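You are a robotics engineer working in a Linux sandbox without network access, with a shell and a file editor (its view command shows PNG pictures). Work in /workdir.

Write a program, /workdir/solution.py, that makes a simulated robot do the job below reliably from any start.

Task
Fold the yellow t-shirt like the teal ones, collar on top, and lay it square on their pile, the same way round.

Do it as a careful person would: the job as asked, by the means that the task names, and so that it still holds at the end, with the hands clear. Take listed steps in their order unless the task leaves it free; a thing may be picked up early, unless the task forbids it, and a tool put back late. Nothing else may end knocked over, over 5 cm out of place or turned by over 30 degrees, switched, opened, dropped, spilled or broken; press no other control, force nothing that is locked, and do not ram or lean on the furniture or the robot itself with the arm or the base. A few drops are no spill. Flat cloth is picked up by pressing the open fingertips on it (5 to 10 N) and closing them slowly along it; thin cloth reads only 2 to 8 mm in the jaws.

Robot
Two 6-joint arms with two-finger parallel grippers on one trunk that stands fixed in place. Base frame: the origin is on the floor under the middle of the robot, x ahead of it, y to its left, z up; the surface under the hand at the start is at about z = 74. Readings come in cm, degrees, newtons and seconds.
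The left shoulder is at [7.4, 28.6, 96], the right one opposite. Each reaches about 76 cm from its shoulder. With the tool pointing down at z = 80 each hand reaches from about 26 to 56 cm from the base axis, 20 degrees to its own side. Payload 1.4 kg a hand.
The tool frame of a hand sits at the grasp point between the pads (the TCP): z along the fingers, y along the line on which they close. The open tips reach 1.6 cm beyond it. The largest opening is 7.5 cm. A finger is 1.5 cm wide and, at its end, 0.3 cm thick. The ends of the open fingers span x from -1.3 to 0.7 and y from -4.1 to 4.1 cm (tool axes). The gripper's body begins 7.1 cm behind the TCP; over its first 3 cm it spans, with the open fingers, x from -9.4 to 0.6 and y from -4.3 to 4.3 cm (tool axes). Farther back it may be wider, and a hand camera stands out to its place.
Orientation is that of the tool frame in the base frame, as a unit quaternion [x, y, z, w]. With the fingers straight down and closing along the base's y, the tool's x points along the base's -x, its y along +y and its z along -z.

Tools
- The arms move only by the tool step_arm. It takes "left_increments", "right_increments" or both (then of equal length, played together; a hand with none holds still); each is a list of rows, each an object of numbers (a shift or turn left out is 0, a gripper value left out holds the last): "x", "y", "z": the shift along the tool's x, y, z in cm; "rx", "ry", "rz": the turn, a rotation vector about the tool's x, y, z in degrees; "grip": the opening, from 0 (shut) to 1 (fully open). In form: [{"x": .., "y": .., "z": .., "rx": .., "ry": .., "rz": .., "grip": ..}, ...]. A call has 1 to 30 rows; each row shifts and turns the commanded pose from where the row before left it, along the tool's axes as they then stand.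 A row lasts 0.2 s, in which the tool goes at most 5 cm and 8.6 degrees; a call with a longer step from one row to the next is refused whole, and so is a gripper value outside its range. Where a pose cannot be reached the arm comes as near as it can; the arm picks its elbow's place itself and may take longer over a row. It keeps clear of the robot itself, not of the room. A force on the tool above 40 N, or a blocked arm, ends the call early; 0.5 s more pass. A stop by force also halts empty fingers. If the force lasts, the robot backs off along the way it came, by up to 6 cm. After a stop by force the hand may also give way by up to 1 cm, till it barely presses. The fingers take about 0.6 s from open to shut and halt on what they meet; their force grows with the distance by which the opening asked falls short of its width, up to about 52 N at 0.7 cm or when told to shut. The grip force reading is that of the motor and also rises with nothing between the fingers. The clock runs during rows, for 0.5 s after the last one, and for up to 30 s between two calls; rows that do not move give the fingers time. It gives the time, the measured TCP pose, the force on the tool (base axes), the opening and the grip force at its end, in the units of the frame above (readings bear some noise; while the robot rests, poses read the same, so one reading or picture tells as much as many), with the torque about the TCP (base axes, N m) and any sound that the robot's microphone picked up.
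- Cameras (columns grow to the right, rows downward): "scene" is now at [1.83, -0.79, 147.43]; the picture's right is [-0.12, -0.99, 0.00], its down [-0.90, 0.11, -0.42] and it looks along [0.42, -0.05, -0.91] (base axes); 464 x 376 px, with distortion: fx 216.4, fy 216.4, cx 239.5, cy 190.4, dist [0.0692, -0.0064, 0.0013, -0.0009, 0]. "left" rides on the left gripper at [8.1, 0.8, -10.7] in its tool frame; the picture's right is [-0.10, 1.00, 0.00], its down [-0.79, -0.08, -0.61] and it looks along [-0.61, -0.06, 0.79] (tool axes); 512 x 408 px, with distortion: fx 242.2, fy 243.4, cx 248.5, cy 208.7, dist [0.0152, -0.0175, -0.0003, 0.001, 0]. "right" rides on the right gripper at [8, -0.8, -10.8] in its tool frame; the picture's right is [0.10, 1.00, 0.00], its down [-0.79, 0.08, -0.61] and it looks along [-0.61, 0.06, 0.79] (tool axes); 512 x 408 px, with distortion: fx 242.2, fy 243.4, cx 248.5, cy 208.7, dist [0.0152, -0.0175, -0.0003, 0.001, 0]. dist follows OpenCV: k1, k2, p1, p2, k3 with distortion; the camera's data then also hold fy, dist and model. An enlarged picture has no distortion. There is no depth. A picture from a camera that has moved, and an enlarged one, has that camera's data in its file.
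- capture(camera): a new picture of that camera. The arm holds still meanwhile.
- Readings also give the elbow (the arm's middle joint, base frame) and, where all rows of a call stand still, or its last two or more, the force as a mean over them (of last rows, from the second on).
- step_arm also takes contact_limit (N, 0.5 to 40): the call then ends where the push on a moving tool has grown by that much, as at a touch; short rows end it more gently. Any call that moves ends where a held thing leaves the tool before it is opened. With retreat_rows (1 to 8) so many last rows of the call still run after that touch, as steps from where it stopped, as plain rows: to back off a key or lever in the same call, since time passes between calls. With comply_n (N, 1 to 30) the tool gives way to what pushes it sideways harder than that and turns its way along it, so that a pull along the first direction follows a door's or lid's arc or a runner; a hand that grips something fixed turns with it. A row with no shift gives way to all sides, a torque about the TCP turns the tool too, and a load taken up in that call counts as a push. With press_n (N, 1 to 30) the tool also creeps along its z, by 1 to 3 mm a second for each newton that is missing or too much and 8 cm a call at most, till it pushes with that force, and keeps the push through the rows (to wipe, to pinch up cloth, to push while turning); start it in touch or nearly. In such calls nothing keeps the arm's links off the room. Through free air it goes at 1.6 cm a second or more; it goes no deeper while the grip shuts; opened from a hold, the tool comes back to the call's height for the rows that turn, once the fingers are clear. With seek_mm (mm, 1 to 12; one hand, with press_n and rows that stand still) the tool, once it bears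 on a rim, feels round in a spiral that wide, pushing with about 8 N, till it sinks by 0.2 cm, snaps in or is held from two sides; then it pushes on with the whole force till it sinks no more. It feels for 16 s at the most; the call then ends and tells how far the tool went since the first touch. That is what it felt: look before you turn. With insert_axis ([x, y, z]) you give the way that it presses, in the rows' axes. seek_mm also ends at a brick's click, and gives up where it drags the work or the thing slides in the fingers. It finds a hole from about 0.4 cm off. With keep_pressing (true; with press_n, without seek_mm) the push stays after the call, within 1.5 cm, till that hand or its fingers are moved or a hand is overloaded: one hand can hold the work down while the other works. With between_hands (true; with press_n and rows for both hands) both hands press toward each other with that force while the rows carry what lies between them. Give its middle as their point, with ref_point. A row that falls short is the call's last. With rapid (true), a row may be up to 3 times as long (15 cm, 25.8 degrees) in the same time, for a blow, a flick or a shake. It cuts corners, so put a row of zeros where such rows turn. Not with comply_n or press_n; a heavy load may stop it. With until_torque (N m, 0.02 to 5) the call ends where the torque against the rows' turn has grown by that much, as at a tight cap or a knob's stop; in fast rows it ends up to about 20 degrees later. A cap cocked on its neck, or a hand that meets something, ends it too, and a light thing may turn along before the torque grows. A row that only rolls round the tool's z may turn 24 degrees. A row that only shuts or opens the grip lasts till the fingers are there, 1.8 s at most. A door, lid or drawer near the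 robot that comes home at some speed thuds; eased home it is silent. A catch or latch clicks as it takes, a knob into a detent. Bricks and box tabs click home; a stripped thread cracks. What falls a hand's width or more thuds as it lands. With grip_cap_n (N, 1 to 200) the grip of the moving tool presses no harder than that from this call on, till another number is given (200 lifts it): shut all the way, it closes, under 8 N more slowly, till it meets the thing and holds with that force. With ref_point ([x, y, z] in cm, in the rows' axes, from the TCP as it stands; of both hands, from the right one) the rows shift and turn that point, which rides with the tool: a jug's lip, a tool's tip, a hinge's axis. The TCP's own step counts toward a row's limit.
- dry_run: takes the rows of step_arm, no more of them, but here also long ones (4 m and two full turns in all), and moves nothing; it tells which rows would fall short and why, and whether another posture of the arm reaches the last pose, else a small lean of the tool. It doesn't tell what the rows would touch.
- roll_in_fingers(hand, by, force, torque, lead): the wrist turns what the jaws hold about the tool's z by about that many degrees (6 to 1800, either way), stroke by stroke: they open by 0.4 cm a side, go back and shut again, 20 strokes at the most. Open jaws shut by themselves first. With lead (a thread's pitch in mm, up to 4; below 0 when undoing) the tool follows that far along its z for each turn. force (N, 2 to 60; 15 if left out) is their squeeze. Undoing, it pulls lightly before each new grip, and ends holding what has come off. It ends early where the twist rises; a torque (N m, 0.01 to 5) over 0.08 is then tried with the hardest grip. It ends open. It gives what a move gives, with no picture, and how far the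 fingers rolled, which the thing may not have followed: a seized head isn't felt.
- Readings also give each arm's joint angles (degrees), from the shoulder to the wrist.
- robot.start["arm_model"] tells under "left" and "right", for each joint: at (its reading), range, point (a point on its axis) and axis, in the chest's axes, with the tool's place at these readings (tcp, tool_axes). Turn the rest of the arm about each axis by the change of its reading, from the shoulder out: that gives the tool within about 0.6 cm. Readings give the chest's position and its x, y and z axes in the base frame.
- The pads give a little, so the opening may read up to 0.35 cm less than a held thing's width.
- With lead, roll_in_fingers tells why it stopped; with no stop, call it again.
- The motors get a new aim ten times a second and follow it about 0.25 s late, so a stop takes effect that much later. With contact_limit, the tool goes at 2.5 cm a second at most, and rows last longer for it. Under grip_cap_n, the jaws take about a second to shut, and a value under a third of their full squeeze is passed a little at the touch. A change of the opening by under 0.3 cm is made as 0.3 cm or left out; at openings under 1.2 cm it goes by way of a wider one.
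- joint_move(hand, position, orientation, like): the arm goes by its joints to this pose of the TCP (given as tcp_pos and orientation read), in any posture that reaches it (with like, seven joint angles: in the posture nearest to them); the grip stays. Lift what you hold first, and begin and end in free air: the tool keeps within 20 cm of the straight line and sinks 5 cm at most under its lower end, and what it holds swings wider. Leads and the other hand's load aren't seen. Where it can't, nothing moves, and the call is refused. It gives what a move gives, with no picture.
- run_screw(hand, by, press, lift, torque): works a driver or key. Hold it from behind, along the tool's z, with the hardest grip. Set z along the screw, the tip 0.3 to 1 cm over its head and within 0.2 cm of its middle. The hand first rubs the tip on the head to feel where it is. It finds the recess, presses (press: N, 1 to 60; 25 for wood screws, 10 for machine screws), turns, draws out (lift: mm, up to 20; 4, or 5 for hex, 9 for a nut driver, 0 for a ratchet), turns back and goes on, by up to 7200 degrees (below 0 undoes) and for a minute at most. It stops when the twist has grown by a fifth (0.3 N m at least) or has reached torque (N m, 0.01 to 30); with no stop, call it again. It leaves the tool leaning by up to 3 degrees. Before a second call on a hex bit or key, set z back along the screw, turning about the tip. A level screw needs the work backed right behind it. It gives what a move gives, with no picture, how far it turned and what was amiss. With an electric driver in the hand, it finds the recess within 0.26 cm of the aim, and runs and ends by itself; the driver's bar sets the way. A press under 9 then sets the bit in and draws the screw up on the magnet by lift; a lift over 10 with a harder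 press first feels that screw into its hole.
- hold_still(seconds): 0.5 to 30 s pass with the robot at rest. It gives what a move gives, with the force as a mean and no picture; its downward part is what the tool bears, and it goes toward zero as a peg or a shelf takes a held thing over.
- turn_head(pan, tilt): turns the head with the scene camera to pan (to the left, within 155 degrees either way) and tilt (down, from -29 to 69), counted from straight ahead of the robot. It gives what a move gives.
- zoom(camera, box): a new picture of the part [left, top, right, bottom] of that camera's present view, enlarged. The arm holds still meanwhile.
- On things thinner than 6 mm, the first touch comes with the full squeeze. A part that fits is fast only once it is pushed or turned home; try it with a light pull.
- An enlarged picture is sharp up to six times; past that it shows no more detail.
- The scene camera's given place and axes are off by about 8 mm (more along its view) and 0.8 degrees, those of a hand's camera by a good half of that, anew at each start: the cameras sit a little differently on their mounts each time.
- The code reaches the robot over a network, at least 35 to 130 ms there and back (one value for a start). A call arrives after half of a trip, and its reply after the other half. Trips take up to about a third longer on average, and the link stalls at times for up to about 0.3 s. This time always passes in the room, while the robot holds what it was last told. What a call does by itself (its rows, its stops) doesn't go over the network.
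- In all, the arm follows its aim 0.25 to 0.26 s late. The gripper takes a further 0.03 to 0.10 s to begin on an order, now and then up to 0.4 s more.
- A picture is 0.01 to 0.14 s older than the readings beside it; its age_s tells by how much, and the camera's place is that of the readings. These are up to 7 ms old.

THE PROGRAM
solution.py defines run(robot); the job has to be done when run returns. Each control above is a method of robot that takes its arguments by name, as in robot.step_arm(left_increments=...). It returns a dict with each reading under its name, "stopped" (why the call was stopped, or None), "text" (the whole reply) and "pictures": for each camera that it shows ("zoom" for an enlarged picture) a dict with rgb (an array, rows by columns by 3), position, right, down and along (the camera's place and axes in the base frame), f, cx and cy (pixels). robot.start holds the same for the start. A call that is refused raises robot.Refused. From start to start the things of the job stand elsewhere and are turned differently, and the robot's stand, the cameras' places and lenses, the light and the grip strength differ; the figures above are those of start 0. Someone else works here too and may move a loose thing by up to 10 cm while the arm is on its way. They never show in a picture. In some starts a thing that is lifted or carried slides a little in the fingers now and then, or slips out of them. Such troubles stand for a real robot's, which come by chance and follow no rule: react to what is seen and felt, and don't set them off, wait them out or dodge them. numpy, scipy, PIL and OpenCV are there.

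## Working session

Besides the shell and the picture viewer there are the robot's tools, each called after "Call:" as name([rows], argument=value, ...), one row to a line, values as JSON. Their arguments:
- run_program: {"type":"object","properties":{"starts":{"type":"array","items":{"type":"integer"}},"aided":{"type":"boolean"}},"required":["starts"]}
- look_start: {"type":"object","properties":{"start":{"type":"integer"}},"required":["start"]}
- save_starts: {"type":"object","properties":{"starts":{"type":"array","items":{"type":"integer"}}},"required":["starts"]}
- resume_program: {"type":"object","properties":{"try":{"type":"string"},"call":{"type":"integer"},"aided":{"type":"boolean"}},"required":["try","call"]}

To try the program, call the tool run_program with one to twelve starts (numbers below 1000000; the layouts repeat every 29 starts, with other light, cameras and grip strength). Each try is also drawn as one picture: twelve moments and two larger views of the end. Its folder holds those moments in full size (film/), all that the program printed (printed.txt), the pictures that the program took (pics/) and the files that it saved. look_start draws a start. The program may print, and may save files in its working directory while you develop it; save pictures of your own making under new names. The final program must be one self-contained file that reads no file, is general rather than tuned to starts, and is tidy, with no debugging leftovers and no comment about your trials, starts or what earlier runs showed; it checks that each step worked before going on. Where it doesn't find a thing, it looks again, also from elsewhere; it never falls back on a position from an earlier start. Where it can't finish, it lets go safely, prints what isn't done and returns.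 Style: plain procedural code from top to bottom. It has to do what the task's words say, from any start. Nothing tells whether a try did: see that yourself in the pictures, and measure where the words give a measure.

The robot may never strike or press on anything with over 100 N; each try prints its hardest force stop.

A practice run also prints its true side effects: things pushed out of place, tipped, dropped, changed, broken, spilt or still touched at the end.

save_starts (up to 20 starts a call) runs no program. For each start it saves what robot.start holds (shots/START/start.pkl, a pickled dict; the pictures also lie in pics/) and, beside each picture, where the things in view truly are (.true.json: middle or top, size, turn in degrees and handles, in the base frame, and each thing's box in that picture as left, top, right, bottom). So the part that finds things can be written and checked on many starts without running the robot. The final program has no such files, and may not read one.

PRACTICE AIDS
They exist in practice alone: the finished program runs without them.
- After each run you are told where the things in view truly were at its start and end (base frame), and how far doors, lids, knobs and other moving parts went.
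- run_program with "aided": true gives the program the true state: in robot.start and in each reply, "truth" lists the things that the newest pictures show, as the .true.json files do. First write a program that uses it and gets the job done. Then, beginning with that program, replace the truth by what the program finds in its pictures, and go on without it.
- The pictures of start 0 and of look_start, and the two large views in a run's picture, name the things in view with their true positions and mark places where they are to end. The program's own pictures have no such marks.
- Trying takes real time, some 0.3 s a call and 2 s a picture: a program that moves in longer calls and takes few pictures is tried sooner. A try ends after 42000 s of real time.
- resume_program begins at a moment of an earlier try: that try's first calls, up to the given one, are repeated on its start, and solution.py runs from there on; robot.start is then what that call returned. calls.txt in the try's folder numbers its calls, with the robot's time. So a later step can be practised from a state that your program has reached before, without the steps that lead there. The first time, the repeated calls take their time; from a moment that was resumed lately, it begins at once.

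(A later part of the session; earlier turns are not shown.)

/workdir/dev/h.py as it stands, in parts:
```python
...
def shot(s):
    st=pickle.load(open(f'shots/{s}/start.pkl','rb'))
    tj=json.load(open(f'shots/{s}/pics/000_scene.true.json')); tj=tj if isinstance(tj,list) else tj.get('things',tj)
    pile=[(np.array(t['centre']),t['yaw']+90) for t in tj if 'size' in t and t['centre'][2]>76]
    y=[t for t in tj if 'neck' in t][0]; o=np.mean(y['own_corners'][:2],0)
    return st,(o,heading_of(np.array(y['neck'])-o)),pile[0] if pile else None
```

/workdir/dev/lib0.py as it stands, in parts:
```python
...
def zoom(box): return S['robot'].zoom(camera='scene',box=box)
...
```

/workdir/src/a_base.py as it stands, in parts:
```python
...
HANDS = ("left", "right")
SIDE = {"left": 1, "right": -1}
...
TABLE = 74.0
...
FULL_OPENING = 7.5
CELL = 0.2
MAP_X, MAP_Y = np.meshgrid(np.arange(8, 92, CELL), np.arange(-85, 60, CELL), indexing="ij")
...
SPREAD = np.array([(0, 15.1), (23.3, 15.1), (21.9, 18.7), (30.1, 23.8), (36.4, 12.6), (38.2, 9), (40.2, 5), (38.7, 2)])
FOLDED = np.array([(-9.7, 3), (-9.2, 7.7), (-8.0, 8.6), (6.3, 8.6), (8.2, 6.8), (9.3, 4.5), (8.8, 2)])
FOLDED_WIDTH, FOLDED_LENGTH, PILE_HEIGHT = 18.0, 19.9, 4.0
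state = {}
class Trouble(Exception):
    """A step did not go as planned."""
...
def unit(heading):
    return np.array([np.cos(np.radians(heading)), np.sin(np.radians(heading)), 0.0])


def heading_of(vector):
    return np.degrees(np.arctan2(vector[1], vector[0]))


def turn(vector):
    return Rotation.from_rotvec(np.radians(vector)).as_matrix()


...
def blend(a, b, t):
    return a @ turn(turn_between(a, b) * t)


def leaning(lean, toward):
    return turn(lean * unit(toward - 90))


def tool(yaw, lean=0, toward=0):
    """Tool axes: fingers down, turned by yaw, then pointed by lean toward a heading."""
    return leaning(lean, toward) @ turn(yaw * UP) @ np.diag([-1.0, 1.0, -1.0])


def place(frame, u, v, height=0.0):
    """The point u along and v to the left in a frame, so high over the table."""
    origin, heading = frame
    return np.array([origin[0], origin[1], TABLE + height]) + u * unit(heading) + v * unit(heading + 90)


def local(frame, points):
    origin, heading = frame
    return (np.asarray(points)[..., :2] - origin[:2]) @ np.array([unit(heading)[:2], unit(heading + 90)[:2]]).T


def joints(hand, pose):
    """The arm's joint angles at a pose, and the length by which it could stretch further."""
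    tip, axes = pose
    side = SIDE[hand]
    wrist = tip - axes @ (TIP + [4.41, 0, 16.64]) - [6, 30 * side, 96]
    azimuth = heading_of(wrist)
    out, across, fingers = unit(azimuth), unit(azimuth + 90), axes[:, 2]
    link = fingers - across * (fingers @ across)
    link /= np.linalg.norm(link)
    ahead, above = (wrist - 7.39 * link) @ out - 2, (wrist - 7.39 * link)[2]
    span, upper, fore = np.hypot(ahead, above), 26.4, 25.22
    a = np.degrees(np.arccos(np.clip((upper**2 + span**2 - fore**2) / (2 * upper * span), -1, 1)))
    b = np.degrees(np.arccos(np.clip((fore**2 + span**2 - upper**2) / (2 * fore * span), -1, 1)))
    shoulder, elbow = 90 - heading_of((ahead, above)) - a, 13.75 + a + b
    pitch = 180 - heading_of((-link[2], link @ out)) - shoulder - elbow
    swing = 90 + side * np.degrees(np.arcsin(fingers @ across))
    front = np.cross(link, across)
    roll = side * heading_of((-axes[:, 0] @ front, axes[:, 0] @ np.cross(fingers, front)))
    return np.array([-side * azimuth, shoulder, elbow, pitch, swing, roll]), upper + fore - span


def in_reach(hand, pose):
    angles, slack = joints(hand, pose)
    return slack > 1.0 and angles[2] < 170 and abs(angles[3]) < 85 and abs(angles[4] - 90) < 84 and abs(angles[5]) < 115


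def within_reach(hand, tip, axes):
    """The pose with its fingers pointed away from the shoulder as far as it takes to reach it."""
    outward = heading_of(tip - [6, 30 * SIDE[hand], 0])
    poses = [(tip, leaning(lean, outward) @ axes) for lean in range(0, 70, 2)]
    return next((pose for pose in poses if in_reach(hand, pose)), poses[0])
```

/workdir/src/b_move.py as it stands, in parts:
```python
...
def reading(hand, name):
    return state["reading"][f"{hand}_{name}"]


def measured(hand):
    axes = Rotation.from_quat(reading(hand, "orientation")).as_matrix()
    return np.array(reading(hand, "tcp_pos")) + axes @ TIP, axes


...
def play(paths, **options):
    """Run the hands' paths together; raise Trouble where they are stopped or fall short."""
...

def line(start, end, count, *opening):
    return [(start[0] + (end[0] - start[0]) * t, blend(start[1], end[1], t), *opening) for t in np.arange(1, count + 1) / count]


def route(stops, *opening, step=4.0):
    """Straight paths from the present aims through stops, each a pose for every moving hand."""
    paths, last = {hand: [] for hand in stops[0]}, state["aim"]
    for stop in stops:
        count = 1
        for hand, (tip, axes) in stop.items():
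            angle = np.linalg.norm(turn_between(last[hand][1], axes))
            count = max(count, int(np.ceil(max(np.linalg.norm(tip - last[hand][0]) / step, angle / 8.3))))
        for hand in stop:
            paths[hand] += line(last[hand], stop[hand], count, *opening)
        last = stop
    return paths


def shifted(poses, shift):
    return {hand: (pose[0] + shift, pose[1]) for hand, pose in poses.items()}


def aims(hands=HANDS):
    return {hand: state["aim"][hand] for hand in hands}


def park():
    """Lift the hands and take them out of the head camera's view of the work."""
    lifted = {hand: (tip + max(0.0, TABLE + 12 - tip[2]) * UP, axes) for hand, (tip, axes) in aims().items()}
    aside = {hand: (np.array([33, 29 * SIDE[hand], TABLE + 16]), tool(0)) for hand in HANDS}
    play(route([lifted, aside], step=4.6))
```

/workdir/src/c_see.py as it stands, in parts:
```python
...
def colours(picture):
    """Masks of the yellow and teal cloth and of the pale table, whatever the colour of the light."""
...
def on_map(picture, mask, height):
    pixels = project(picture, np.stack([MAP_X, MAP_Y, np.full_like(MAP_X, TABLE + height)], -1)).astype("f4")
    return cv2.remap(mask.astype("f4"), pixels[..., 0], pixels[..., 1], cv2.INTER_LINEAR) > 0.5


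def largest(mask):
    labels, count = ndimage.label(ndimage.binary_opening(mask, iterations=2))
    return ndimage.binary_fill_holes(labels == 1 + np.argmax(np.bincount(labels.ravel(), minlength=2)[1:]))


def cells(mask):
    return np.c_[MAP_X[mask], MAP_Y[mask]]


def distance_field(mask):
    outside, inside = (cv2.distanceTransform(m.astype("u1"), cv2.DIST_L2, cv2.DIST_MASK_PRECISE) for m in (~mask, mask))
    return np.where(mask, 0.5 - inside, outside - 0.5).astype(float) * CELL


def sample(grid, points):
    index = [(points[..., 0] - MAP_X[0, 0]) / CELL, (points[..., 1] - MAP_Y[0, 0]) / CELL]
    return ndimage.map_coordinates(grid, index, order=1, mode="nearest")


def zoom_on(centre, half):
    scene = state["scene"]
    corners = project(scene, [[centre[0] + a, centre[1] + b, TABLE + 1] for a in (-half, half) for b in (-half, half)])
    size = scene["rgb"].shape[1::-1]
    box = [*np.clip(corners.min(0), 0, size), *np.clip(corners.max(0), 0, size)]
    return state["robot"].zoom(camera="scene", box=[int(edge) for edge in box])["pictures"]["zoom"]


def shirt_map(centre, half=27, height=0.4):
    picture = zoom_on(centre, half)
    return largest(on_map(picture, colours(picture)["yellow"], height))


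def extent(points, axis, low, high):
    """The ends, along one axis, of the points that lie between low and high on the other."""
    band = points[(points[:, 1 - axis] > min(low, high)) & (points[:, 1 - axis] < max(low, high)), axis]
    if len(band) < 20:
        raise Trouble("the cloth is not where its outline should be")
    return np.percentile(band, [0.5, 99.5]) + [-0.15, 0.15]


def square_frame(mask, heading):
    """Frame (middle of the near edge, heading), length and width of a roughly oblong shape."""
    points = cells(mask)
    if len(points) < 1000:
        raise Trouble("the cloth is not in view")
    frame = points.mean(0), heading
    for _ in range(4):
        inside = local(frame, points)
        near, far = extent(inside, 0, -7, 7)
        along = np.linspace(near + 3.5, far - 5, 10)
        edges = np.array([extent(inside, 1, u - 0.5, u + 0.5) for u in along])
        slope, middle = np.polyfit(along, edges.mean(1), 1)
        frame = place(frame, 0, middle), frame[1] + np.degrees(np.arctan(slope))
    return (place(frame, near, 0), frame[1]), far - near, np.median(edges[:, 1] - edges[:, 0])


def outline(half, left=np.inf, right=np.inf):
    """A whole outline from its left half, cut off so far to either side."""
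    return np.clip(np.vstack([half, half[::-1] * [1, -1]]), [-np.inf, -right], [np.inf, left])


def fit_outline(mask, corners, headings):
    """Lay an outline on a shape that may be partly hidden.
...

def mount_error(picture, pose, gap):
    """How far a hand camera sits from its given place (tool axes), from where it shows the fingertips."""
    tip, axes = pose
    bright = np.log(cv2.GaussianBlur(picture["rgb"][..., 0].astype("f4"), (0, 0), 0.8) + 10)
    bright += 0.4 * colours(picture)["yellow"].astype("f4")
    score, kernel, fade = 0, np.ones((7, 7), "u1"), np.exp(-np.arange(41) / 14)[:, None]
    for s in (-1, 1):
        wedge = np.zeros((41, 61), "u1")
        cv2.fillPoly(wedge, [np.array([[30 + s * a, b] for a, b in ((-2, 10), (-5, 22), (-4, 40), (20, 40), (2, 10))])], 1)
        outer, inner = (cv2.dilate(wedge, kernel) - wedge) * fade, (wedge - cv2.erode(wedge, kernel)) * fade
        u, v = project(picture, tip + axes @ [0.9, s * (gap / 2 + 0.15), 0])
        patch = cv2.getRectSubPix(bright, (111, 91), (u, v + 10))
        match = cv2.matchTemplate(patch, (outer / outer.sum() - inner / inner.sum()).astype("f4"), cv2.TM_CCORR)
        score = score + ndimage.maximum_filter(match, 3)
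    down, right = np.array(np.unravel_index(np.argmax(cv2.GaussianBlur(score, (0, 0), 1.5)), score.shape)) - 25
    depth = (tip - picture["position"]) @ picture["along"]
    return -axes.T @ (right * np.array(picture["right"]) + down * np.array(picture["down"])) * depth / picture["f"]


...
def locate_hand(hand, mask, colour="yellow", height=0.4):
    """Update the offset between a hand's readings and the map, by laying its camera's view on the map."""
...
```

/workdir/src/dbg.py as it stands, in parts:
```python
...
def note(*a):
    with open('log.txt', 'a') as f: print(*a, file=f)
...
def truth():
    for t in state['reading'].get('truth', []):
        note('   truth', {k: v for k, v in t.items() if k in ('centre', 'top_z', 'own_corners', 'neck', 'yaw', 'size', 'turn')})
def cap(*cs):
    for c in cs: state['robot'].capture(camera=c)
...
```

```bash
cd /workdir; cat > dev/t10.py <<'E'
exec(open('/workdir/dev/h.py').read())
for s in range(29):
    pile=shot(s)[2] or shot(s+29)[2]; h=pile[1]; txt=f'{s} {pile[0][:2]} {h}: '
    for back in (20,10,0,-10,-20,-30):
        ax=lambda lean: leaning(lean,h+90)@tool(h,back,h+180)
        ok0=in_reach('right',(place(pile,-.5,19.7,0)+[1,0,0],ax(12)))
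        mx=lambda v,z: max([l for l in range(0,61,5) if in_reach('right',(place(pile,-.5,v,z)+[1,-1,0],ax(l)))] or [-1])
        txt+=f' | b{back} {"ok" if ok0 else "NO"} {mx(12,7.5)} {mx(-7.5,6)} {mx(-12,7)}'
    print(txt)
print('side folds')
for side in (1,-1):
  for hx in (25,28.5):
    for y0 in (-2,0,3,5):
        fr=(np.array([hx,y0]),0); at=lambda u,v,z: place(fr,u,v*side,z); T=lambda a,b=0,c=0: tool(side*a,b,side*c)
        a,b=HANDS[::side]; out=''
        for hand,p in ((a,(at(28.4,21.9,0),T(32))),(a,(at(29.2,9,10),T(21,16,-10))),(a,(at(29.2,-2,1.8),T(10,32,-10))),(a,(at(29.2,-5,8),T(10,32,-10))),(b,(at(2.2,14.4,4.5),T(178))),(b,(at(2.3,6.2,1.6),T(172,50,90))),(b,(at(2.3,3.2,8.6),T(172,50,90)))):
            j,sl=joints(hand,p); out+=f' | {"ok" if in_reach(hand,p) else "NO"} sl{sl:.1f} r{j[5]:.0f} p{j[3]:.0f}'
        print(side,hx,y0,out)
st=shot(0)[0]; print([j['range'] for j in st['arm_model']['right']['joints']] if 'joints' in st['arm_model']['right'] else st['arm_model']['right'])
E
python3 dev/t10.py
```

```text
0 [ 31.7 -46.2] -32.0:  | b20 ok 60 25 15 | b10 ok 60 40 35 | b0 ok 60 55 45 | b-10 ok 60 60 55 | b-20 ok 60 60 60 | b-30 ok 60 60 60
1 [ 42.3 -39.5] -10.0:  | b20 ok -1 -1 -1 | b10 ok 60 20 10 | b0 ok 60 35 25 | b-10 ok 60 50 40 | b-20 ok 60 60 55 | b-30 ok 60 60 60
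2 [ 36.  -45.9] -16.0:  | b20 ok 40 5 -1 | b10 ok 60 25 15 | b0 ok 60 35 25 | b-10 ok 60 50 40 | b-20 ok 60 60 50 | b-30 ok 60 60 60
3 [ 33.9 -37.9] -21.0:  | b20 ok 60 35 25 | b10 ok 60 50 40 | b0 ok 60 60 50 | b-10 ok 60 60 60 | b-20 ok 60 60 60 | b-30 ok 60 60 60
4 [ 33.3 -35. ] -2.0:  | b20 ok 60 30 20 | b10 ok 60 40 30 | b0 ok 60 50 40 | b-10 ok 60 55 50 | b-20 ok 60 60 55 | b-30 ok 60 60 60
5 [ 31.3 -44.4] -2.0:  | b20 ok 45 15 10 | b10 ok 55 25 20 | b0 ok 60 35 25 | b-10 ok 60 40 30 | b-20 ok 60 50 40 | b-30 ok 60 55 45
6 [ 44.4 -46.3] 29.0:  | b20 ok 15 -1 -1 | b10 ok 25 -1 -1 | b0 ok 35 0 -1 | b-10 ok 40 5 -1 | b-20 ok 45 10 0 | b-30 ok 55 15 5
7 [ 34.1 -33.6] 7.0:  | b20 ok 55 25 15 | b10 ok 60 35 25 | b0 ok 60 45 35 | b-10 ok 60 50 45 | b-20 ok 60 60 50 | b-30 ok 60 60 55
8 [ 46.3 -34. ] -15.0:  | b20 NO -1 -1 -1 | b10 NO 60 30 15 | b0 ok 60 50 40 | b-10 ok 60 60 60 | b-20 ok 60 60 60 | b-30 ok 60 60 60
9 [ 36.9 -34.3] -6.0:  | b20 ok 55 25 15 | b10 ok 60 40 30 | b0 ok 60 50 40 | b-10 ok 60 60 50 | b-20 ok 60 60 60 | b-30 ok 60 60 60
10 [ 26.2 -49.6] 1.0:  | b20 ok 45 15 10 | b10 ok 55 25 15 | b0 ok 60 30 20 | b-10 ok 60 35 25 | b-20 ok 60 40 30 | b-30 NO 60 40 35
11 [ 48.8 -38.6] -3.0:  | b20 NO -1 -1 -1 | b10 NO -1 -1 -1 | b0 ok 60 10 -1 | b-10 ok 60 30 20 | b-20 ok 60 50 35 | b-30 ok 60 60 55
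12 [ 32.2 -47.7] 4.0:  | b20 ok 40 10 0 | b10 ok 50 20 10 | b0 ok 55 25 15 | b-10 ok 60 30 25 | b-20 ok 60 40 30 | b-30 ok 60 45 35
13 [ 38.1 -48. ] 30.0:  | b20 ok 30 0 -1 | b10 ok 35 5 -1 | b0 ok 40 10 0 | b-10 ok 45 15 5 | b-20 ok 50 20 10 | b-30 ok 55 20 10
14 [ 28.5 -54.8] 5.0:  | b20 ok 35 5 -1 | b10 ok 40 10 5 | b0 ok 45 15 10 | b-10 ok 55 20 15 | b-20 ok 60 25 20 | b-30 ok 60 30 20
15 [ 38.3 -50.9] -8.0:  | b20 ok 10 -1 -1 | b10 ok 35 5 -1 | b0 ok 50 15 5 | b-10 ok 60 30 15 | b-20 ok 60 40 30 | b-30 ok 60 50 40
16 [ 44.8 -32.7] -36.0:  | b20 NO 60 60 50 | b10 NO 60 60 60 | b0 ok 60 60 60 | b-10 ok 60 60 60 | b-20 ok 60 60 60 | b-30 ok 60 60 60
17 [ 31.1 -40.5] -6.0:  | b20 ok 55 25 15 | b10 ok 60 35 25 | b0 ok 60 45 35 | b-10 ok 60 50 40 | b-20 ok 60 60 50 | b-30 ok 60 60 55
18 [ 41.1 -35.2] 2.0:  | b20 ok 30 0 -1 | b10 ok 55 20 10 | b0 ok 60 35 25 | b-10 ok 60 45 35 | b-20 ok 60 60 50 | b-30 ok 60 60 60
19 [ 39.1 -49.9] 13.0:  | b20 ok 20 -1 -1 | b10 ok 30 0 -1 | b0 ok 40 10 0 | b-10 ok 50 15 5 | b-20 ok 55 25 10 | b-30 ok 60 30 20
20 [ 37.5 -55.7] -30.0:  | b20 NO -1 -1 -1 | b10 ok 40 0 -1 | b0 ok 60 25 10 | b-10 ok 60 40 30 | b-20 ok 60 55 45 | b-30 ok 60 60 60
21 [ 28.8 -51.5] 5.0:  | b20 ok 40 10 0 | b10 ok 45 15 10 | b0 ok 50 20 15 | b-10 ok 60 25 20 | b-20 ok 60 30 25 | b-30 ok 60 35 30
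22 [ 27.2 -39.6] -5.0:  | b20 ok 60 30 25 | b10 ok 60 40 30 | b0 ok 60 45 40 | b-10 ok 60 55 45 | b-20 ok 60 60 50 | b-30 ok 60 60 55
23 [ 27.  -42.8] -3.0:  | b20 ok 55 25 20 | b10 ok 60 35 25 | b0 ok 60 40 30 | b-10 ok 60 45 40 | b-20 ok 60 50 45 | b-30 ok 60 55 50
24 [ 31.6 -41. ] 5.0:  | b20 ok 50 20 10 | b10 ok 60 30 20 | b0 ok 60 35 25 | b-10 ok 60 40 35 | b-20 ok 60 50 40 | b-30 ok 60 55 45
25 [ 44.9 -40.9] 17.0:  | b20 ok 5 -1 -1 | b10 ok 30 -1 -1 | b0 ok 45 5 -1 | b-10 ok 55 15 5 | b-20 ok 60 25 15 | b-30 ok 60 35 25
26 [ 26.3 -28.8] 3.0:  | b20 ok 60 50 40 | b10 ok 60 55 45 | b0 ok 60 60 55 | b-10 ok 60 60 60 | b-20 ok 60 60 60 | b-30 ok 35 60 60
27 [ 40.6 -44.7] 38.0:  | b20 ok 25 0 -1 | b10 ok 35 5 -1 | b0 ok 40 10 0 | b-10 ok 40 15 0 | b-20 ok 45 15 5 | b-30 ok 50 20 10
28 [ 30.4 -46.1] -26.0:  | b20 ok 55 25 15 | b10 ok 60 40 30 | b0 ok 60 50 40 | b-10 ok 60 55 50 | b-20 ok 60 60 55 | b-30 ok 60 60 60
side folds
1 25 -2  | ok sl2.0 r41 p64 | ok sl2.4 r44 p59 | ok sl4.4 r43 p27 | ok sl1.7 r45 p44 | ok sl7.0 r-110 p56 | ok sl31.6 r-110 p-44 | ok sl33.3 r-114 p-23
1 25 0  | ok sl2.3 r39 p63 | ok sl3.2 r42 p56 | ok sl5.7 r42 p24 | ok sl2.9 r44 p39 | ok sl5.2 r-109 p60 | ok sl30.1 r-108 p-43 | ok sl32.0 r-111 p-24
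1 25 3  | ok sl2.5 r35 p62 | ok sl4.2 r39 p53 | ok sl7.4 r39 p19 | ok sl4.7 r42 p34 | ok sl2.4 r-108 p68 | ok sl27.8 r-105 p-41 | ok sl29.9 r-108 p-24
1 25 5  | ok sl2.6 r33 p62 | ok sl4.7 r37 p52 | ok sl8.4 r37 p17 | ok sl5.9 r40 p31 | NO sl0.6 r-107 p77 | ok sl26.2 r-104 p-39 | ok sl28.4 r-106 p-24
1 28.5 -2  | NO sl-1.5 r40 p80 | NO sl-0.7 r43 p76 | ok sl1.7 r41 p36 | NO sl-1.0 r43 p58 | ok sl5.6 r-114 p59 | ok sl29.0 r-115 p-37 | NO sl30.4 r-119 p-18
1 28.5 0  | NO sl-1.2 r38 p80 | NO sl0.0 r41 p74 | ok sl2.8 r40 p31 | NO sl0.2 r42 p52 | ok sl3.8 r-113 p63 | ok sl27.7 r-113 p-36 | NO sl29.3 r-116 p-19
1 28.5 3  | NO sl-1.0 r35 p80 | NO sl1.0 r38 p65 | ok sl4.4 r37 p26 | ok sl2.0 r40 p42 | ok sl1.1 r-111 p73 | ok sl25.6 r-110 p-35 | ok sl27.4 r-113 p-19
1 28.5 5  | NO sl-0.9 r33 p80 | ok sl1.5 r36 p62 | ok sl5.4 r36 p23 | ok sl3.0 r38 p38 | NO sl-0.7 r-111 p85 | ok sl24.1 r-108 p-33 | ok sl26.1 r-110 p-19
-1 25 -2  | ok sl2.4 r36 p62 | ok sl3.8 r40 p54 | ok sl6.8 r40 p21 | ok sl4.2 r42 p35 | ok sl3.3 r-108 p65 | ok sl28.6 r-106 p-42 | ok sl30.6 r-109 p-24
-1 25 0  | ok sl2.3 r39 p63 | ok sl3.2 r42 p56 | ok sl5.7 r42 p24 | ok sl2.9 r44 p39 | ok sl5.2 r-109 p60 | ok sl30.1 r-108 p-43 | ok sl32.0 r-111 p-24
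-1 25 3  | ok sl1.8 r42 p65 | ok sl2.0 r45 p60 | ok sl3.8 r44 p29 | ok sl1.0 r46 p48 | ok sl7.9 r-110 p54 | ok sl32.3 r-111 p-45 | NO sl33.8 r-116 p-22
-1 25 5  | ok sl1.4 r44 p66 | ok sl1.1 r47 p64 | ok sl2.5 r45 p34 | NO sl-0.3 r48 p59 | ok sl9.7 r-111 p51 | ok sl33.6 r-114 p-46 | NO sl34.9 r-119 p-20
-1 28.5 -2  | NO sl-1.0 r36 p80 | NO sl0.7 r39 p66 | ok sl3.9 r38 p27 | ok sl1.4 r40 p44 | ok sl2.1 r-112 p69 | ok sl26.3 r-110 p-35 | ok sl28.1 r-114 p-19
-1 28.5 0  | NO sl-1.2 r38 p80 | NO sl0.0 r41 p74 | ok sl2.8 r40 p31 | NO sl0.2 r42 p52 | ok sl3.8 r-113 p63 | ok sl27.7 r-113 p-36 | NO sl29.3 r-116 p-19
-1 28.5 3  | NO sl-1.6 r41 p80 | NO sl-1.1 r44 p76 | ok sl1.1 r42 p39 | NO sl-1.6 r44 p58 | ok sl6.5 r-114 p57 | NO sl29.6 r-116 p-37 | NO sl30.9 r-121 p-17
-1 28.5 5  | NO sl-2.0 r43 p80 | NO sl-1.9 r46 p76 | NO sl-0.1 r43 p51 | NO sl-2.9 r46 p58 | NO sl8.3 r-116 p53 | NO sl30.8 r-119 p-37 | NO sl31.8 r-124 p-15
{'at': [25.07, 5.55, 0.0, 94.19, 80.1, 89.78, 25.06], 'range': [[-148.0, 173.0], [-88.0, 118.0], [0.0, 0.0], [2.0, 175.0], [-88.0, 88.0], [2.0, 178.0], [-118.0, 118.0]], 'point': [[6.0, -30.0, -4.09], [7.81, -29.15, 0.0], [7.81, -29.15, 0.0], [10.12, -28.07, 26.28], [32.92, -17.41, 28.05], [36.51, -15.73, 20.66], [32.94, -17.38, 17.12]], 'axis': [[0.0, 0.0, 1.0], [-0.4237, 0.9058, 0.0], [0.0, 0.0, 0.0], [-0.4237, 0.9058, 0.0], [-0.4237, 0.9058, 0.0], [-0.9058, -0.4237, -0.0029], [0.001, 0.0047, -1.0]], 'slides': [False, False, False, False, False, False, False], 'tcp': [28.55, -17.32, 4.01], 'tool_axes': [[-1.0, -0.0002, -0.001], [-0.0002, 1.0, 0.0047], [0.001, 0.0047, -1.0]]}
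```

```bash
cd /workdir; mkdir -p old; mv src/x*.py old/; python3 - <<'E'
s=open('src/b_move.py').read()
a=s.index('def park')
s=s[:a]+'''def park(right=(33, -29)):
    """Lift the hands and take them out of the head camera's view of the work."""
    aside = {hand: (np.array([*spot, TABLE + 17]), tool(0)) for hand, spot in zip(HANDS, ((33, 33), right))}
    stops = [{}, {}, {}]
    for hand, (tip, axes) in aims().items():
        if np.linalg.norm(tip - aside[hand][0]) > 2:
            lifted = tip + max(0.0, TABLE + 11 - tip[2]) * UP
            stops[0][hand], stops[2][hand] = (lifted, axes), aside[hand]
            halfway = tool(-80 * SIDE[hand]) if axes[0, 0] > 0.5 else blend(axes, tool(0), 0.5)
            stops[1][hand] = (lifted + aside[hand][0]) / 2, halfway
    if stops[0]:
        play(route(stops))
'''
s=s.replace('''def route(stops, *opening, step=4.0):''','''def route(stops, *opening, step=4.6):''')
s=s.replace('''def line(start, end, count, *opening):
    return [(start[0] + (end[0] - start[0]) * t, blend(start[1], end[1], t), *opening) for t in np.arange(1, count + 1) / count]
''','''def fractions(count):
    return np.arange(1, count + 1) / count


def line(start, end, count, *opening):
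    return [(start[0] + (end[0] - start[0]) * t, blend(start[1], end[1], t), *opening) for t in fractions(count)]
''')
open('src/b_move.py','w').write(s)
s=open('src/c_see.py').read()
s=s.replace('''def shirt_map(centre, half=27, height=0.4):
    picture = zoom_on(centre, half)
    return largest(on_map(picture, colours(picture)["yellow"], height))
''','''def footprint(picture, colour, heights):
    """Where on the map the picture shows that colour at all of these heights."""
    mask = colours(picture)[colour]
    return largest(np.all([on_map(picture, mask, height) for height in heights], axis=0))


def find(colour, heights=(0.4,)):
    """Footprint of the cloth of that colour, from a wide picture and then a close one."""
    for pan in (None, 20, -45, -15):
        if pan is not None:
            state["robot"].turn_head(pan=pan, tilt=65)
        state["scene"] = state["robot"].capture(camera="scene")["pictures"]["scene"]
        points = cells(footprint(state["scene"], colour, heights))
        if len(points) > 1500:
            low, high = points.min(0), points.max(0)
            return footprint(zoom_on((low + high) / 2, max(high - low) / 2 + 5), colour, heights)
    raise Trouble(f"no {colour} shirt is in view")
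''')
s=s.replace('''def square_frame(''','''def edge_near(mask, point, inward):
    """Where the line through a point, followed inward, first meets the shape."""
    points = point + np.arange(-4, 4, 0.05)[:, None] * inward
    inside = sample(mask.astype(float), points) > 0.5
    if inside[0] or not inside.any():
        raise Trouble("the edge of the cloth is not where it should be")
    return points[np.argmax(inside)]


def square_frame(''')
s=s.replace('''def mount_error(''','''def find_pile():
    """Frame and footprint of the pile; the right arm moves on while it hides too much of it."""
    for spot in ((30, -55), (30, -14), (40, -45)):
        park(right=spot)
        try:
            mask = find("teal", (1.5, 3.0))
            frame, seen, excess = fit_outline(mask, outline(FOLDED), (-25, 0, 25))
        except Trouble:
            continue
        note("   pile", frame[0].round(1), "%.1f seen %.2f excess %.1f" % (frame[1], seen, excess))  #DBG
        if seen > 0.6 and excess < 2:
            state["pile"] = mask
            return frame
    raise Trouble("the pile is not in view")


def mount_error(''')
open('src/c_see.py','w').write(s)
E
cat > src/d_hand.py <<'E'
# ---------------------------------------------------------- handling cloth


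def on_readings(poses):
    """Poses on the map as the hands have to read them."""
    return {hand: within_reach(hand, tip - state["offset"][hand], axes) for hand, (tip, axes) in poses.items()}


def tip_on_map(hand):
    return measured(hand)[0] + state["offset"][hand]


def press_on(mask, spots, opening, force, height=0.4, via=()):
    """Hover over spots on the cloth, see that it still lies there, and press the fingertips on it."""
    play(route([on_readings(stop) for stop in (*via, shifted(spots, 4.5 * UP))], opening))
    picture = zoom_on(cells(mask).mean(0), 30)
    shown = ndimage.binary_opening(on_map(picture, colours(picture)["yellow"], height), iterations=2)
    if np.sum(shown & (np.abs(distance_field(mask) - 6.5) < 5)) * CELL**2 > 6:
        raise Trouble("the shirt was moved")
    for hand in spots:
        locate_hand(hand, mask, height=height)
    down = on_readings({hand: (tip + (0.3 + abs(axes[2, 0])) * UP, axes) for hand, (tip, axes) in spots.items()})
    play(route([shifted(down, 2 * UP), down], step=1.5))
    for _ in range(3):
        before = {hand: measured(hand)[0][2] for hand in spots}
        play({hand: [pose] * 3 for hand, pose in aims(spots).items()}, press_n=force)
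        if all(reading(hand, "wrist_force")[2] > 0.6 * force or before[hand] - measured(hand)[0][2] < 0.1 for hand in spots):
            cap(*spots)  #DBG
            return
    raise Trouble("the fingertips did not meet the cloth")


def slide(hands, frame, goal):
    """Take the cloth under the fingertips along the table from one frame to another."""
    def pose(hand, t):
        tip, axes = state["aim"][hand]
        pivot, rotation = frame[0] - state["offset"][hand], turn((goal[1] - frame[1]) * t * UP)
        return pivot + (goal[0] - frame[0]) * t + rotation @ (tip - pivot) + 0.25 * UP, rotation @ axes

    travel = max(np.linalg.norm(pose(hand, 1)[0] - pose(hand, 0)[0]) for hand in hands)
    steps = fractions(int(max(abs(goal[1] - frame[1]) / 7, travel / 1.1)) + 2) * (1 + 0.6 / max(travel, 3))
    play({hand: [within_reach(hand, *pose(hand, t)) for t in steps] for hand in hands}, press_n=2.5)
    cap(*hands)  #DBG
    play(route([shifted(aims(hands), 5 * UP)]))


def pinch(mask, grips, opening, bite, **options):
    """Pinch up the cloth; each grip is a point on its edge, the way inward and the tool's axes."""
    spots = {hand: (edge + inward * (bite - opening / 2), axes) for hand, (edge, inward, axes) in grips.items()}
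    press_on(mask, spots, opening, 7, **options)
    gaps = [*(opening + (1 - opening) * fractions(int((opening - 1) / 0.7))), 0.0]
    play({hand: [(tip + grips[hand][1] * (opening - gap) / 2, axes, gap) for gap in gaps]
          for hand, (tip, axes) in aims(grips).items()}, press_n=7)
    cap(*grips)  #DBG
    check_hold(grips)


def check_hold(hands):
    for hand in hands:
        if reading(hand, "finger_gap") < 0.08:
            raise Trouble(f"the {hand} hand holds no cloth")


def stroke_off(poses, onward, opening, sweep):
    """Open the fingers and stroke the held edge flat; sweep lists how far onward and up they go."""
    play({hand: [(*within_reach(hand, tip + ahead * onward + rise * UP, axes), opening) for ahead, rise in sweep]
          for hand, (tip, axes) in poses.items()})


def clear_of_pile(frame, points, margin, most):
    """The frame, moved to the left until these points of it keep their distance from the pile."""
    field = distance_field(state["pile"])
    for shift in np.arange(0, most + 0.1, 0.5):
        moved = frame[0] + [0, shift, 0], frame[1]
        if sample(field, np.array([place(moved, u, v) for u, v in points])).min() > margin:
            break
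    return moved


def ahead_of_robot(x):
    return np.array([x, 0, TABLE]) + np.mean(list(state["offset"].values()), axis=0)


E
cat > src/e_steps.py <<'E'
# ------------------------------------------------------------------- steps
# Each step looks first. It returns True if its work is done, and else does that work.


def square_up():
    """Slide the spread shirt to where both hands reach both of its sides."""
    mask = find("yellow")
    frame, seen, excess = fit_outline(mask, outline(SPREAD), range(-90, 91, 45))
    note("   flat", frame[0].round(1), "%.1f seen %.2f excess %.1f" % (frame[1], seen, excess)); truth()  #DBG
    if seen < 0.6 or excess > 3:
        raise Trouble("the shirt does not lie spread out")

    def goal():
        return clear_of_pile((ahead_of_robot(46.4), 0.0), outline(SPREAD) - [20, 0], 5.5, 3)

    centre = place(frame, 20, 0)
    shift = goal()[0] - centre
    if abs(shift[0]) + abs(frame[1]) / 4 < 1.6 and abs(shift[1]) < 2 and state["mounts"]["left"]:
        return True
    u = 20 + 8 * shift[0] / max(np.linalg.norm(shift), 3)
    yaws = {hand: frame[1] - 40 * SIDE[hand] for hand in HANDS}
    press_on(mask, {hand: (place(frame, u, 12 * SIDE[hand], 0.2), tool(yaw, 15, yaw)) for hand, yaw in yaws.items()}, 3.0, 6)
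    slide(HANDS, (centre, frame[1]), goal())
    park()


def fold_side(side):
    """Fold the left (1) or the right (-1) side, with its sleeve, over the back."""
    mask, half = find("yellow"), FOLDED_WIDTH / 2
    before, after = ((np.inf, np.inf), (half, np.inf)) if side > 0 else ((half, np.inf), (half, half))
    frame, seen, excess = fit_outline(mask, outline(SPREAD, *after), (-15, 15))
    note("   after", frame[0].round(1), "%.1f seen %.2f excess %.1f" % (frame[1], seen, excess)); truth()  #DBG
    if seen > 0.7 and excess < 2:
        return True
    frame, seen, excess = fit_outline(mask, outline(SPREAD, *before), (-15, 15))
    note("   before", frame[0].round(1), "%.1f seen %.2f excess %.1f" % (frame[1], seen, excess))  #DBG
    if seen < 0.7 or excess > 3:
        raise Trouble("the side of the shirt lies crooked")

    def way(heading):
        return unit(frame[1] + side * heading)

    def pose(u, v, height, yaw, lean=0, toward=0):
        return place(frame, u, side * v, height), tool(frame[1] + side * yaw, lean, frame[1] + side * toward)

    sleeve, hem = HANDS[::side]
    grips = {}
    for hand, (point, axes), inward in ((sleeve, pose(28, 22.5, 0.2, 32, 6, 32), way(-58)), (hem, pose(2.2, 15.1, 0.2, 176), way(-88))):
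        grips[hand] = edge_near(mask, point, inward), inward, axes
    pinch(mask, grips, 3.4, 2.5, via=[{sleeve: pose(24, 24, 12, 20), hem: pose(6, -6, 12, 110)}])

    starts, ends, paths = aims(), {}, {}
    for hand, slack, height, angles in ((sleeve, 0.9, 1.8, (14, 32, -10)), (hem, 1.3, 1.6, (170, 50, 90))):
        u, v = local(frame, tip_on_map(hand))
        ends[hand] = pose(u, FOLDED_WIDTH + slack - side * v, height, *angles)
    ends = on_readings(ends)
    for hand, arch in ((sleeve, 9.5), (hem, 3.5)):
        (start, first), (end, last), paths[hand] = starts[hand], ends[hand], []
        for t in fractions(14):
            across = 0.35 * t + 0.65 * (1 - np.cos(np.pi * t)) / 2
            tip = start + (end - start) * [across, across, t**3] + arch * np.sin(np.pi * t) * UP
            paths[hand].append(within_reach(hand, tip, blend(first, last, t)))
    play(paths)
    cap(*HANDS)  #DBG
    check_hold(HANDS)
    stroke_off(ends, way(-90), 1.9, ((0, 0), (0.8, 0), (1.6, 0), (2.4, 0.3), (3, 1.5), (3, 4), (2, 7)))
    park()


def fold_left_side():
    return fold_side(1)


def fold_right_side():
    return fold_side(-1)


def turn_round():
    """Turn the strip, a quarter turn at a time, until its collar is next to the robot."""
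    mask, half = find("yellow"), FOLDED_WIDTH / 2
    frame, seen, excess = fit_outline(mask, outline(SPREAD, half, half), state["heading"] + np.array([-40, 0, 40]))
    note("   strip", frame[0].round(1), "%.1f seen %.2f excess %.1f" % (frame[1], seen, excess)); truth()  #DBG
    if seen < 0.6:
        raise Trouble("the folded sides have come undone")
    centre, heading = place(frame, 19.5, 0), frame[1]
    second = heading < -60
    goal = clear_of_pile((ahead_of_robot(47 if second else 44), -180 if second else -90), [(0, 0)], 24, 7)
    if abs(heading + 180) < 12 and np.linalg.norm(goal[0] - centre) < 4:
        return True
    spots = {}
    for hand, yaw in zip(HANDS, heading + 90 * second + np.array([0, 90])):
        spots[hand] = place((centre, heading), -7.5 * SIDE[hand], (-5.7 if second else 5.7) * SIDE[hand], 0.2), tool(yaw, 15, yaw)
    press_on(mask, spots, 1.5, 6, height=0.5)
    state["heading"] = (heading + goal[1]) / 2
    slide(HANDS, (centre, heading), goal)
    park()


def fold_in_half():
    """Take the strip by its shoulders, draw it toward the robot and lay the collar on the hem."""
    mask = find("yellow")
    frame, length, width = square_frame(mask, 0)
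    note("   half", frame[0].round(1), "%.1f length %.1f width %.1f" % (frame[1], length, width)); truth()  #DBG
    if abs(length - FOLDED_LENGTH) < 3:
        return True
    if length < 33:
        raise Trouble("the shirt is folded at the wrong place")
    heading, inside, grips = frame[1], local(frame, cells(mask)), {}
    for hand, edge in zip(HANDS[::-1], extent(inside, 1, 3, 6)):
        v, yaw = edge - 2.2 * SIDE[hand], heading - 90 * SIDE[hand]
        u = extent(inside, 0, v + 0.4 * SIDE[hand], v + 1.2 * SIDE[hand])[0]
        grips[hand] = place(frame, u, v, 0.2), unit(heading), leaning(7, heading) @ tool(yaw, 21, yaw)
    pinch(mask, grips, 4.4, 3.3, height=0.5)
    across = {hand: local(frame, tip_on_map(hand))[1] + 0.3 * SIDE[hand] for hand in HANDS}

    def stop(u, height, lean):
        return on_readings({hand: (place(frame, u, across[hand], height), leaning(lean, heading + 180) @ grips[hand][2]) for hand in HANDS})

    back = (ahead_of_robot(20.5) - frame[0])[0]
    play(route([stop(3, 4, 0), stop(0, 12, 0), stop(back, 15.5, 0)], step=3))
    check_hold(HANDS)
    lying = footprint(zoom_on(place(frame, 15, 0), 20), "yellow", [0.4])
    hem = extent(local(frame, cells(lying)), 0, -6, 6)[1]
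    note("   hem %.1f" % hem); truth(); cap(*HANDS)  #DBG
    end = stop(hem - 2, 2.3, 32)
    play(route([stop(hem - 18.4, 16.9, 7), stop(hem - 4, 4.5, 24), end], step=3.5))
    check_hold(HANDS)
    stroke_off(end, unit(heading), 2.5, ((0.1, 0), (0.3, 0), (1, -0.1), (2, -0.3), (3, -0.3), (3.5, 1.2), (3.5, 4), (2.5, 7)))
    park()


def find_packet():
    """Footprint and frame of the folded shirt, whose outline is learnt when it is first seen."""
    mask = find("yellow", (0.5, 1.5))
    if "packet" not in state:
        frame, length, _ = square_frame(mask, 0)
        rim = cv2.convexHull(local(frame, cells(mask)).astype("f4"))[:, 0]
        state.update(packet=rim - [length / 2, 0], heading=frame[1])
    frame, seen, excess = fit_outline(mask, state["packet"], state["heading"] + np.array([-15, 15]))
    note("   packet", frame[0].round(1), "%.1f seen %.2f excess %.1f" % (frame[1], seen, excess)); truth()  #DBG
    if seen < 0.6 or excess > 2.5:
        raise Trouble("the folded shirt has lost its shape")
    return mask, frame


def line_up():
    """Slide the folded shirt to the left of the pile, in line with it."""
    pile = find_pile()
    mask, frame = find_packet()
    u, v = local(pile, frame[0])
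    if abs(u) < 1 and 23 < v < 28 and abs(frame[1] - pile[1]) < 5:
        state.update(lined_up=(mask, frame, pile))
        return True
    goal = place(pile, 0, 25), pile[1]
    yaw = heading_of(goal[0] - SHOULDER["right"]) + frame[1] - goal[1]
    lean = np.clip(3 * (np.linalg.norm((goal[0] - SHOULDER["right"])[:2]) - 52), 0, 30)
    press_on(mask, {"right": (place(frame, -0.5, 0, 0.9), tool(yaw, lean, yaw))}, FULL_OPENING, 4, height=1.0)
    state["heading"] = (frame[1] + goal[1]) / 2
    slide(["right"], frame, goal)


def lay_on_pile():
    """Draw the folded shirt by its right edge up onto the pile."""
    mask, frame, pile = state["lined_up"]
    pitch = np.clip(2 * (pile[0][0] - 35), -15, 20)

    def axes(heading, lean):
        return leaning(lean, heading + 90) @ tool(heading, pitch, heading)

    inward = unit(frame[1] + 90)
    edge = edge_near(mask, place(frame, -0.6, -FOLDED_WIDTH / 2, 0.2), inward)
    pinch(mask, {"right": (edge, inward, axes(frame[1], 12))}, 4.6, 3.6, height=1.0)
    along, across = local(frame, tip_on_map("right"))

    def stop(u, v, height, lean=50):
        tip = place(pile, u, v, height) - state["offset"]["right"]
        poses = [(tip, axes(pile[1], angle)) for angle in range(lean, -40, -1)]
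        return {"right": next((pose for pose in poses if in_reach("right", pose)), poses[-1])}

    start, high = local(pile, tip_on_map("right"))[1], PILE_HEIGHT + 4.5
    play(route([stop(along, start - 2, 3, 35), stop(along, 12, high), stop(along, 4, high)], step=2.5))
    zoom_on(pile[0], 22); cap("right"); truth()  #DBG
    play(route([stop(along, across + 1, high)], step=2))
    check_hold(["right"])
    held = footprint(zoom_on(pile[0], 18), "yellow", (PILE_HEIGHT + 0.5, PILE_HEIGHT + 1.5))
    held &= local(pile, np.dstack([MAP_X, MAP_Y]))[..., 1] > 0
    seen_at, seen, excess = fit_outline(held, state["packet"], [pile[1]])
    note("   held", local(pile, seen_at[0]).round(1), "%.1f seen %.2f excess %.1f" % (seen_at[1] - pile[1], seen, excess), along, across); cap("right"); truth()  #DBG
    across -= 1.5
    low = PILE_HEIGHT + 2.2
    play(route([stop(along, across + 0.5, high), stop(along, across, low)], step=1.5))
    zoom_on(pile[0], 18); cap("right"); truth()  #DBG
    sweep = ((0.1, 0.2), (0.5, 0.4), (1.2, 0.4), (2, 0.4), (3, 0.4), (4, 0.6), (5, 2), (5, 5), (4, 8))
    play({"right": [(*stop(along, across - ahead, low + rise)["right"], 3.0) for ahead, rise in sweep]})
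    cap("right")  #DBG
    play(route([{'right': within_reach('right', place(pile, -4, 0, 23), tool(0))}], 7.5)); state['robot'].zoom(camera='right', box=[70, 0, 430, 290])  #DBG
    park(right=(30, -55))
    laid = find("yellow", (PILE_HEIGHT + 0.5, PILE_HEIGHT + 1.5))
    seen_at, seen, excess = fit_outline(laid, state["packet"], [pile[1]])
    note("   laid", local(pile, seen_at[0]).round(1), "%.1f seen %.2f excess %.1f" % (seen_at[1] - pile[1], seen, excess)); truth()  #DBG
    return True


def look_round():
    find_pile()
    park()
    return True


def let_go():
    state["reading"] = state["robot"].hold_still(seconds=0.5)
    state["aim"] = {hand: measured(hand) for hand in HANDS}
    play({hand: [(tip + rise * UP, axes, 3.0) for rise in (0.3, 0.5, 0.7, 3, 6)] for hand, (tip, axes) in aims().items()})
    park()


STEPS = (look_round, square_up, fold_left_side, fold_right_side, turn_round, fold_in_half, line_up, lay_on_pile)


def run(robot):
    state.update(robot=robot, heading=0.0, mounts={hand: [] for hand in HANDS}, offset={hand: np.zeros(3) for hand in HANDS})
    state["reading"] = robot.turn_head(pan=-15, tilt=65)
    state["aim"] = {hand: measured(hand) for hand in HANDS}
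    steps = STEPS
    steps = resumed(steps)  #DBG
    for step in steps:
        for _ in range(5):
            try:
                checkpoint(step)  #DBG
                if step():
                    break
            except (Trouble, robot.Refused) as trouble:
                print(f"{step.__name__}: {trouble}")
                note("TROUBLE", step.__name__, trouble); cap("scene", *HANDS)  #DBG
                let_go()
        else:
            print("not done:", step.__name__)
            return
E
cat >> src/dbg.py <<'E'
RESUME = None
def checkpoint(step):
    small = {k: state[k] for k in ('heading', 'mounts', 'offset', 'packet', 'pile', 'lined_up') if k in state}
    c = state['reading']['clock']
    note('== %s at %.1f' % (step.__name__, c))
    import zlib
    open('state_%05.1f_%s.z' % (c, step.__name__), 'wb').write(zlib.compress(pickle.dumps((step.__name__, small))))
def resumed(steps):
    if RESUME is None: return steps
    import zlib, base64
    name, small = pickle.loads(zlib.decompress(base64.b64decode(RESUME)))
    state.update(small)
    state['scene'] = state['robot'].capture(camera='scene')['pictures']['scene']
    return steps[[s.__name__ for s in steps].index(name):]
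E
python3 - <<'E'
s=open('/workdir/src/a_base.py').read()
s=s.replace('''UP = np''','''SHOULDER = {hand: np.array([6.0, 30 * SIDE[hand], 96]) for hand in HANDS}
UP = np''')
s=s.replace("- [6, 30 * side, 96]","- SHOULDER[hand]").replace("tip - [6, 30 * SIDE[hand], 0]","tip - SHOULDER[hand]").replace("range(0, 70, 2)]","range(45)]")
s=s.replace('''    poses = [(tip, leaning(lean, outward) @ axes) for lean in range(45)]
    return next((pose for pose in poses if in_reach(hand, pose)), poses[0])''','''    poses = ((tip, leaning(lean, outward) @ axes) for lean in range(60))
    tip, axes = next((pose for pose in poses if in_reach(hand, pose)), (tip, axes))
    roll = joints(hand, (tip, axes))[0][5]
    return tip, axes @ turn(SIDE[hand] * (roll - np.clip(roll, -115, 115)) * UP)''').replace(" and abs(angles[5]) < 115","")
s=s.replace('''"""The pose with its fingers pointed away from the shoulder as far as it takes to reach it."""''','''"""The pose, with its fingers pointed away from the shoulder and rolled as far as it takes to reach it."""''')
open('/workdir/src/a_base.py','w').write(s)
E
cat > mk.sh <<'E'
# sh mk.sh [state file to resume from]
cd /workdir; cat src/a_base.py src/dbg.py src/b_move.py src/c_see.py src/d_hand.py src/e_steps.py > solution.py
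[ -n "$1" ] && echo "RESUME = '$(base64 -w0 $1)'" >> solution.py
python3 -m py_compile solution.py
E
tail -c 200 src/c_see.py; printf '\n\n' >> src/c_see.py; sh mk.sh; python3 - <<'E'
import sys; sys.path.insert(0,'/workdir')
from solution import *
for h,s in (('right',1),('left',-1)):
    p=(np.array([30,-3*s,76]),tool(178*s)); print(joints(h,p), joints(h,within_reach(h,*p)))
E
```

```text
expected, hand=hand)  #DBG
    if share < 0.7 or np.abs((error - expected) / spread).max() > 3.2:
        return False
    state["offset"][hand] = np.array([error[0], error[1], 0.0])
    return True

(array([  53.76357616,   30.06258823,  116.74533858,   33.19207319,
         90.        , -124.23642384]), np.float64(19.470885895991742)) (array([  54.31110059,   31.00372632,  115.12297732,   33.87329636,
         90.        , -114.45247557]), np.float64(18.90272018799825))
(array([  53.76357616,   30.06258823,  116.74533858,   33.19207319,
         90.        , -124.23642384]), np.float64(19.470885895991742)) (array([  54.31110059,   31.00372632,  115.12297732,   33.87329636,
         90.        , -114.45247557]), np.float64(18.90272018799825))
```

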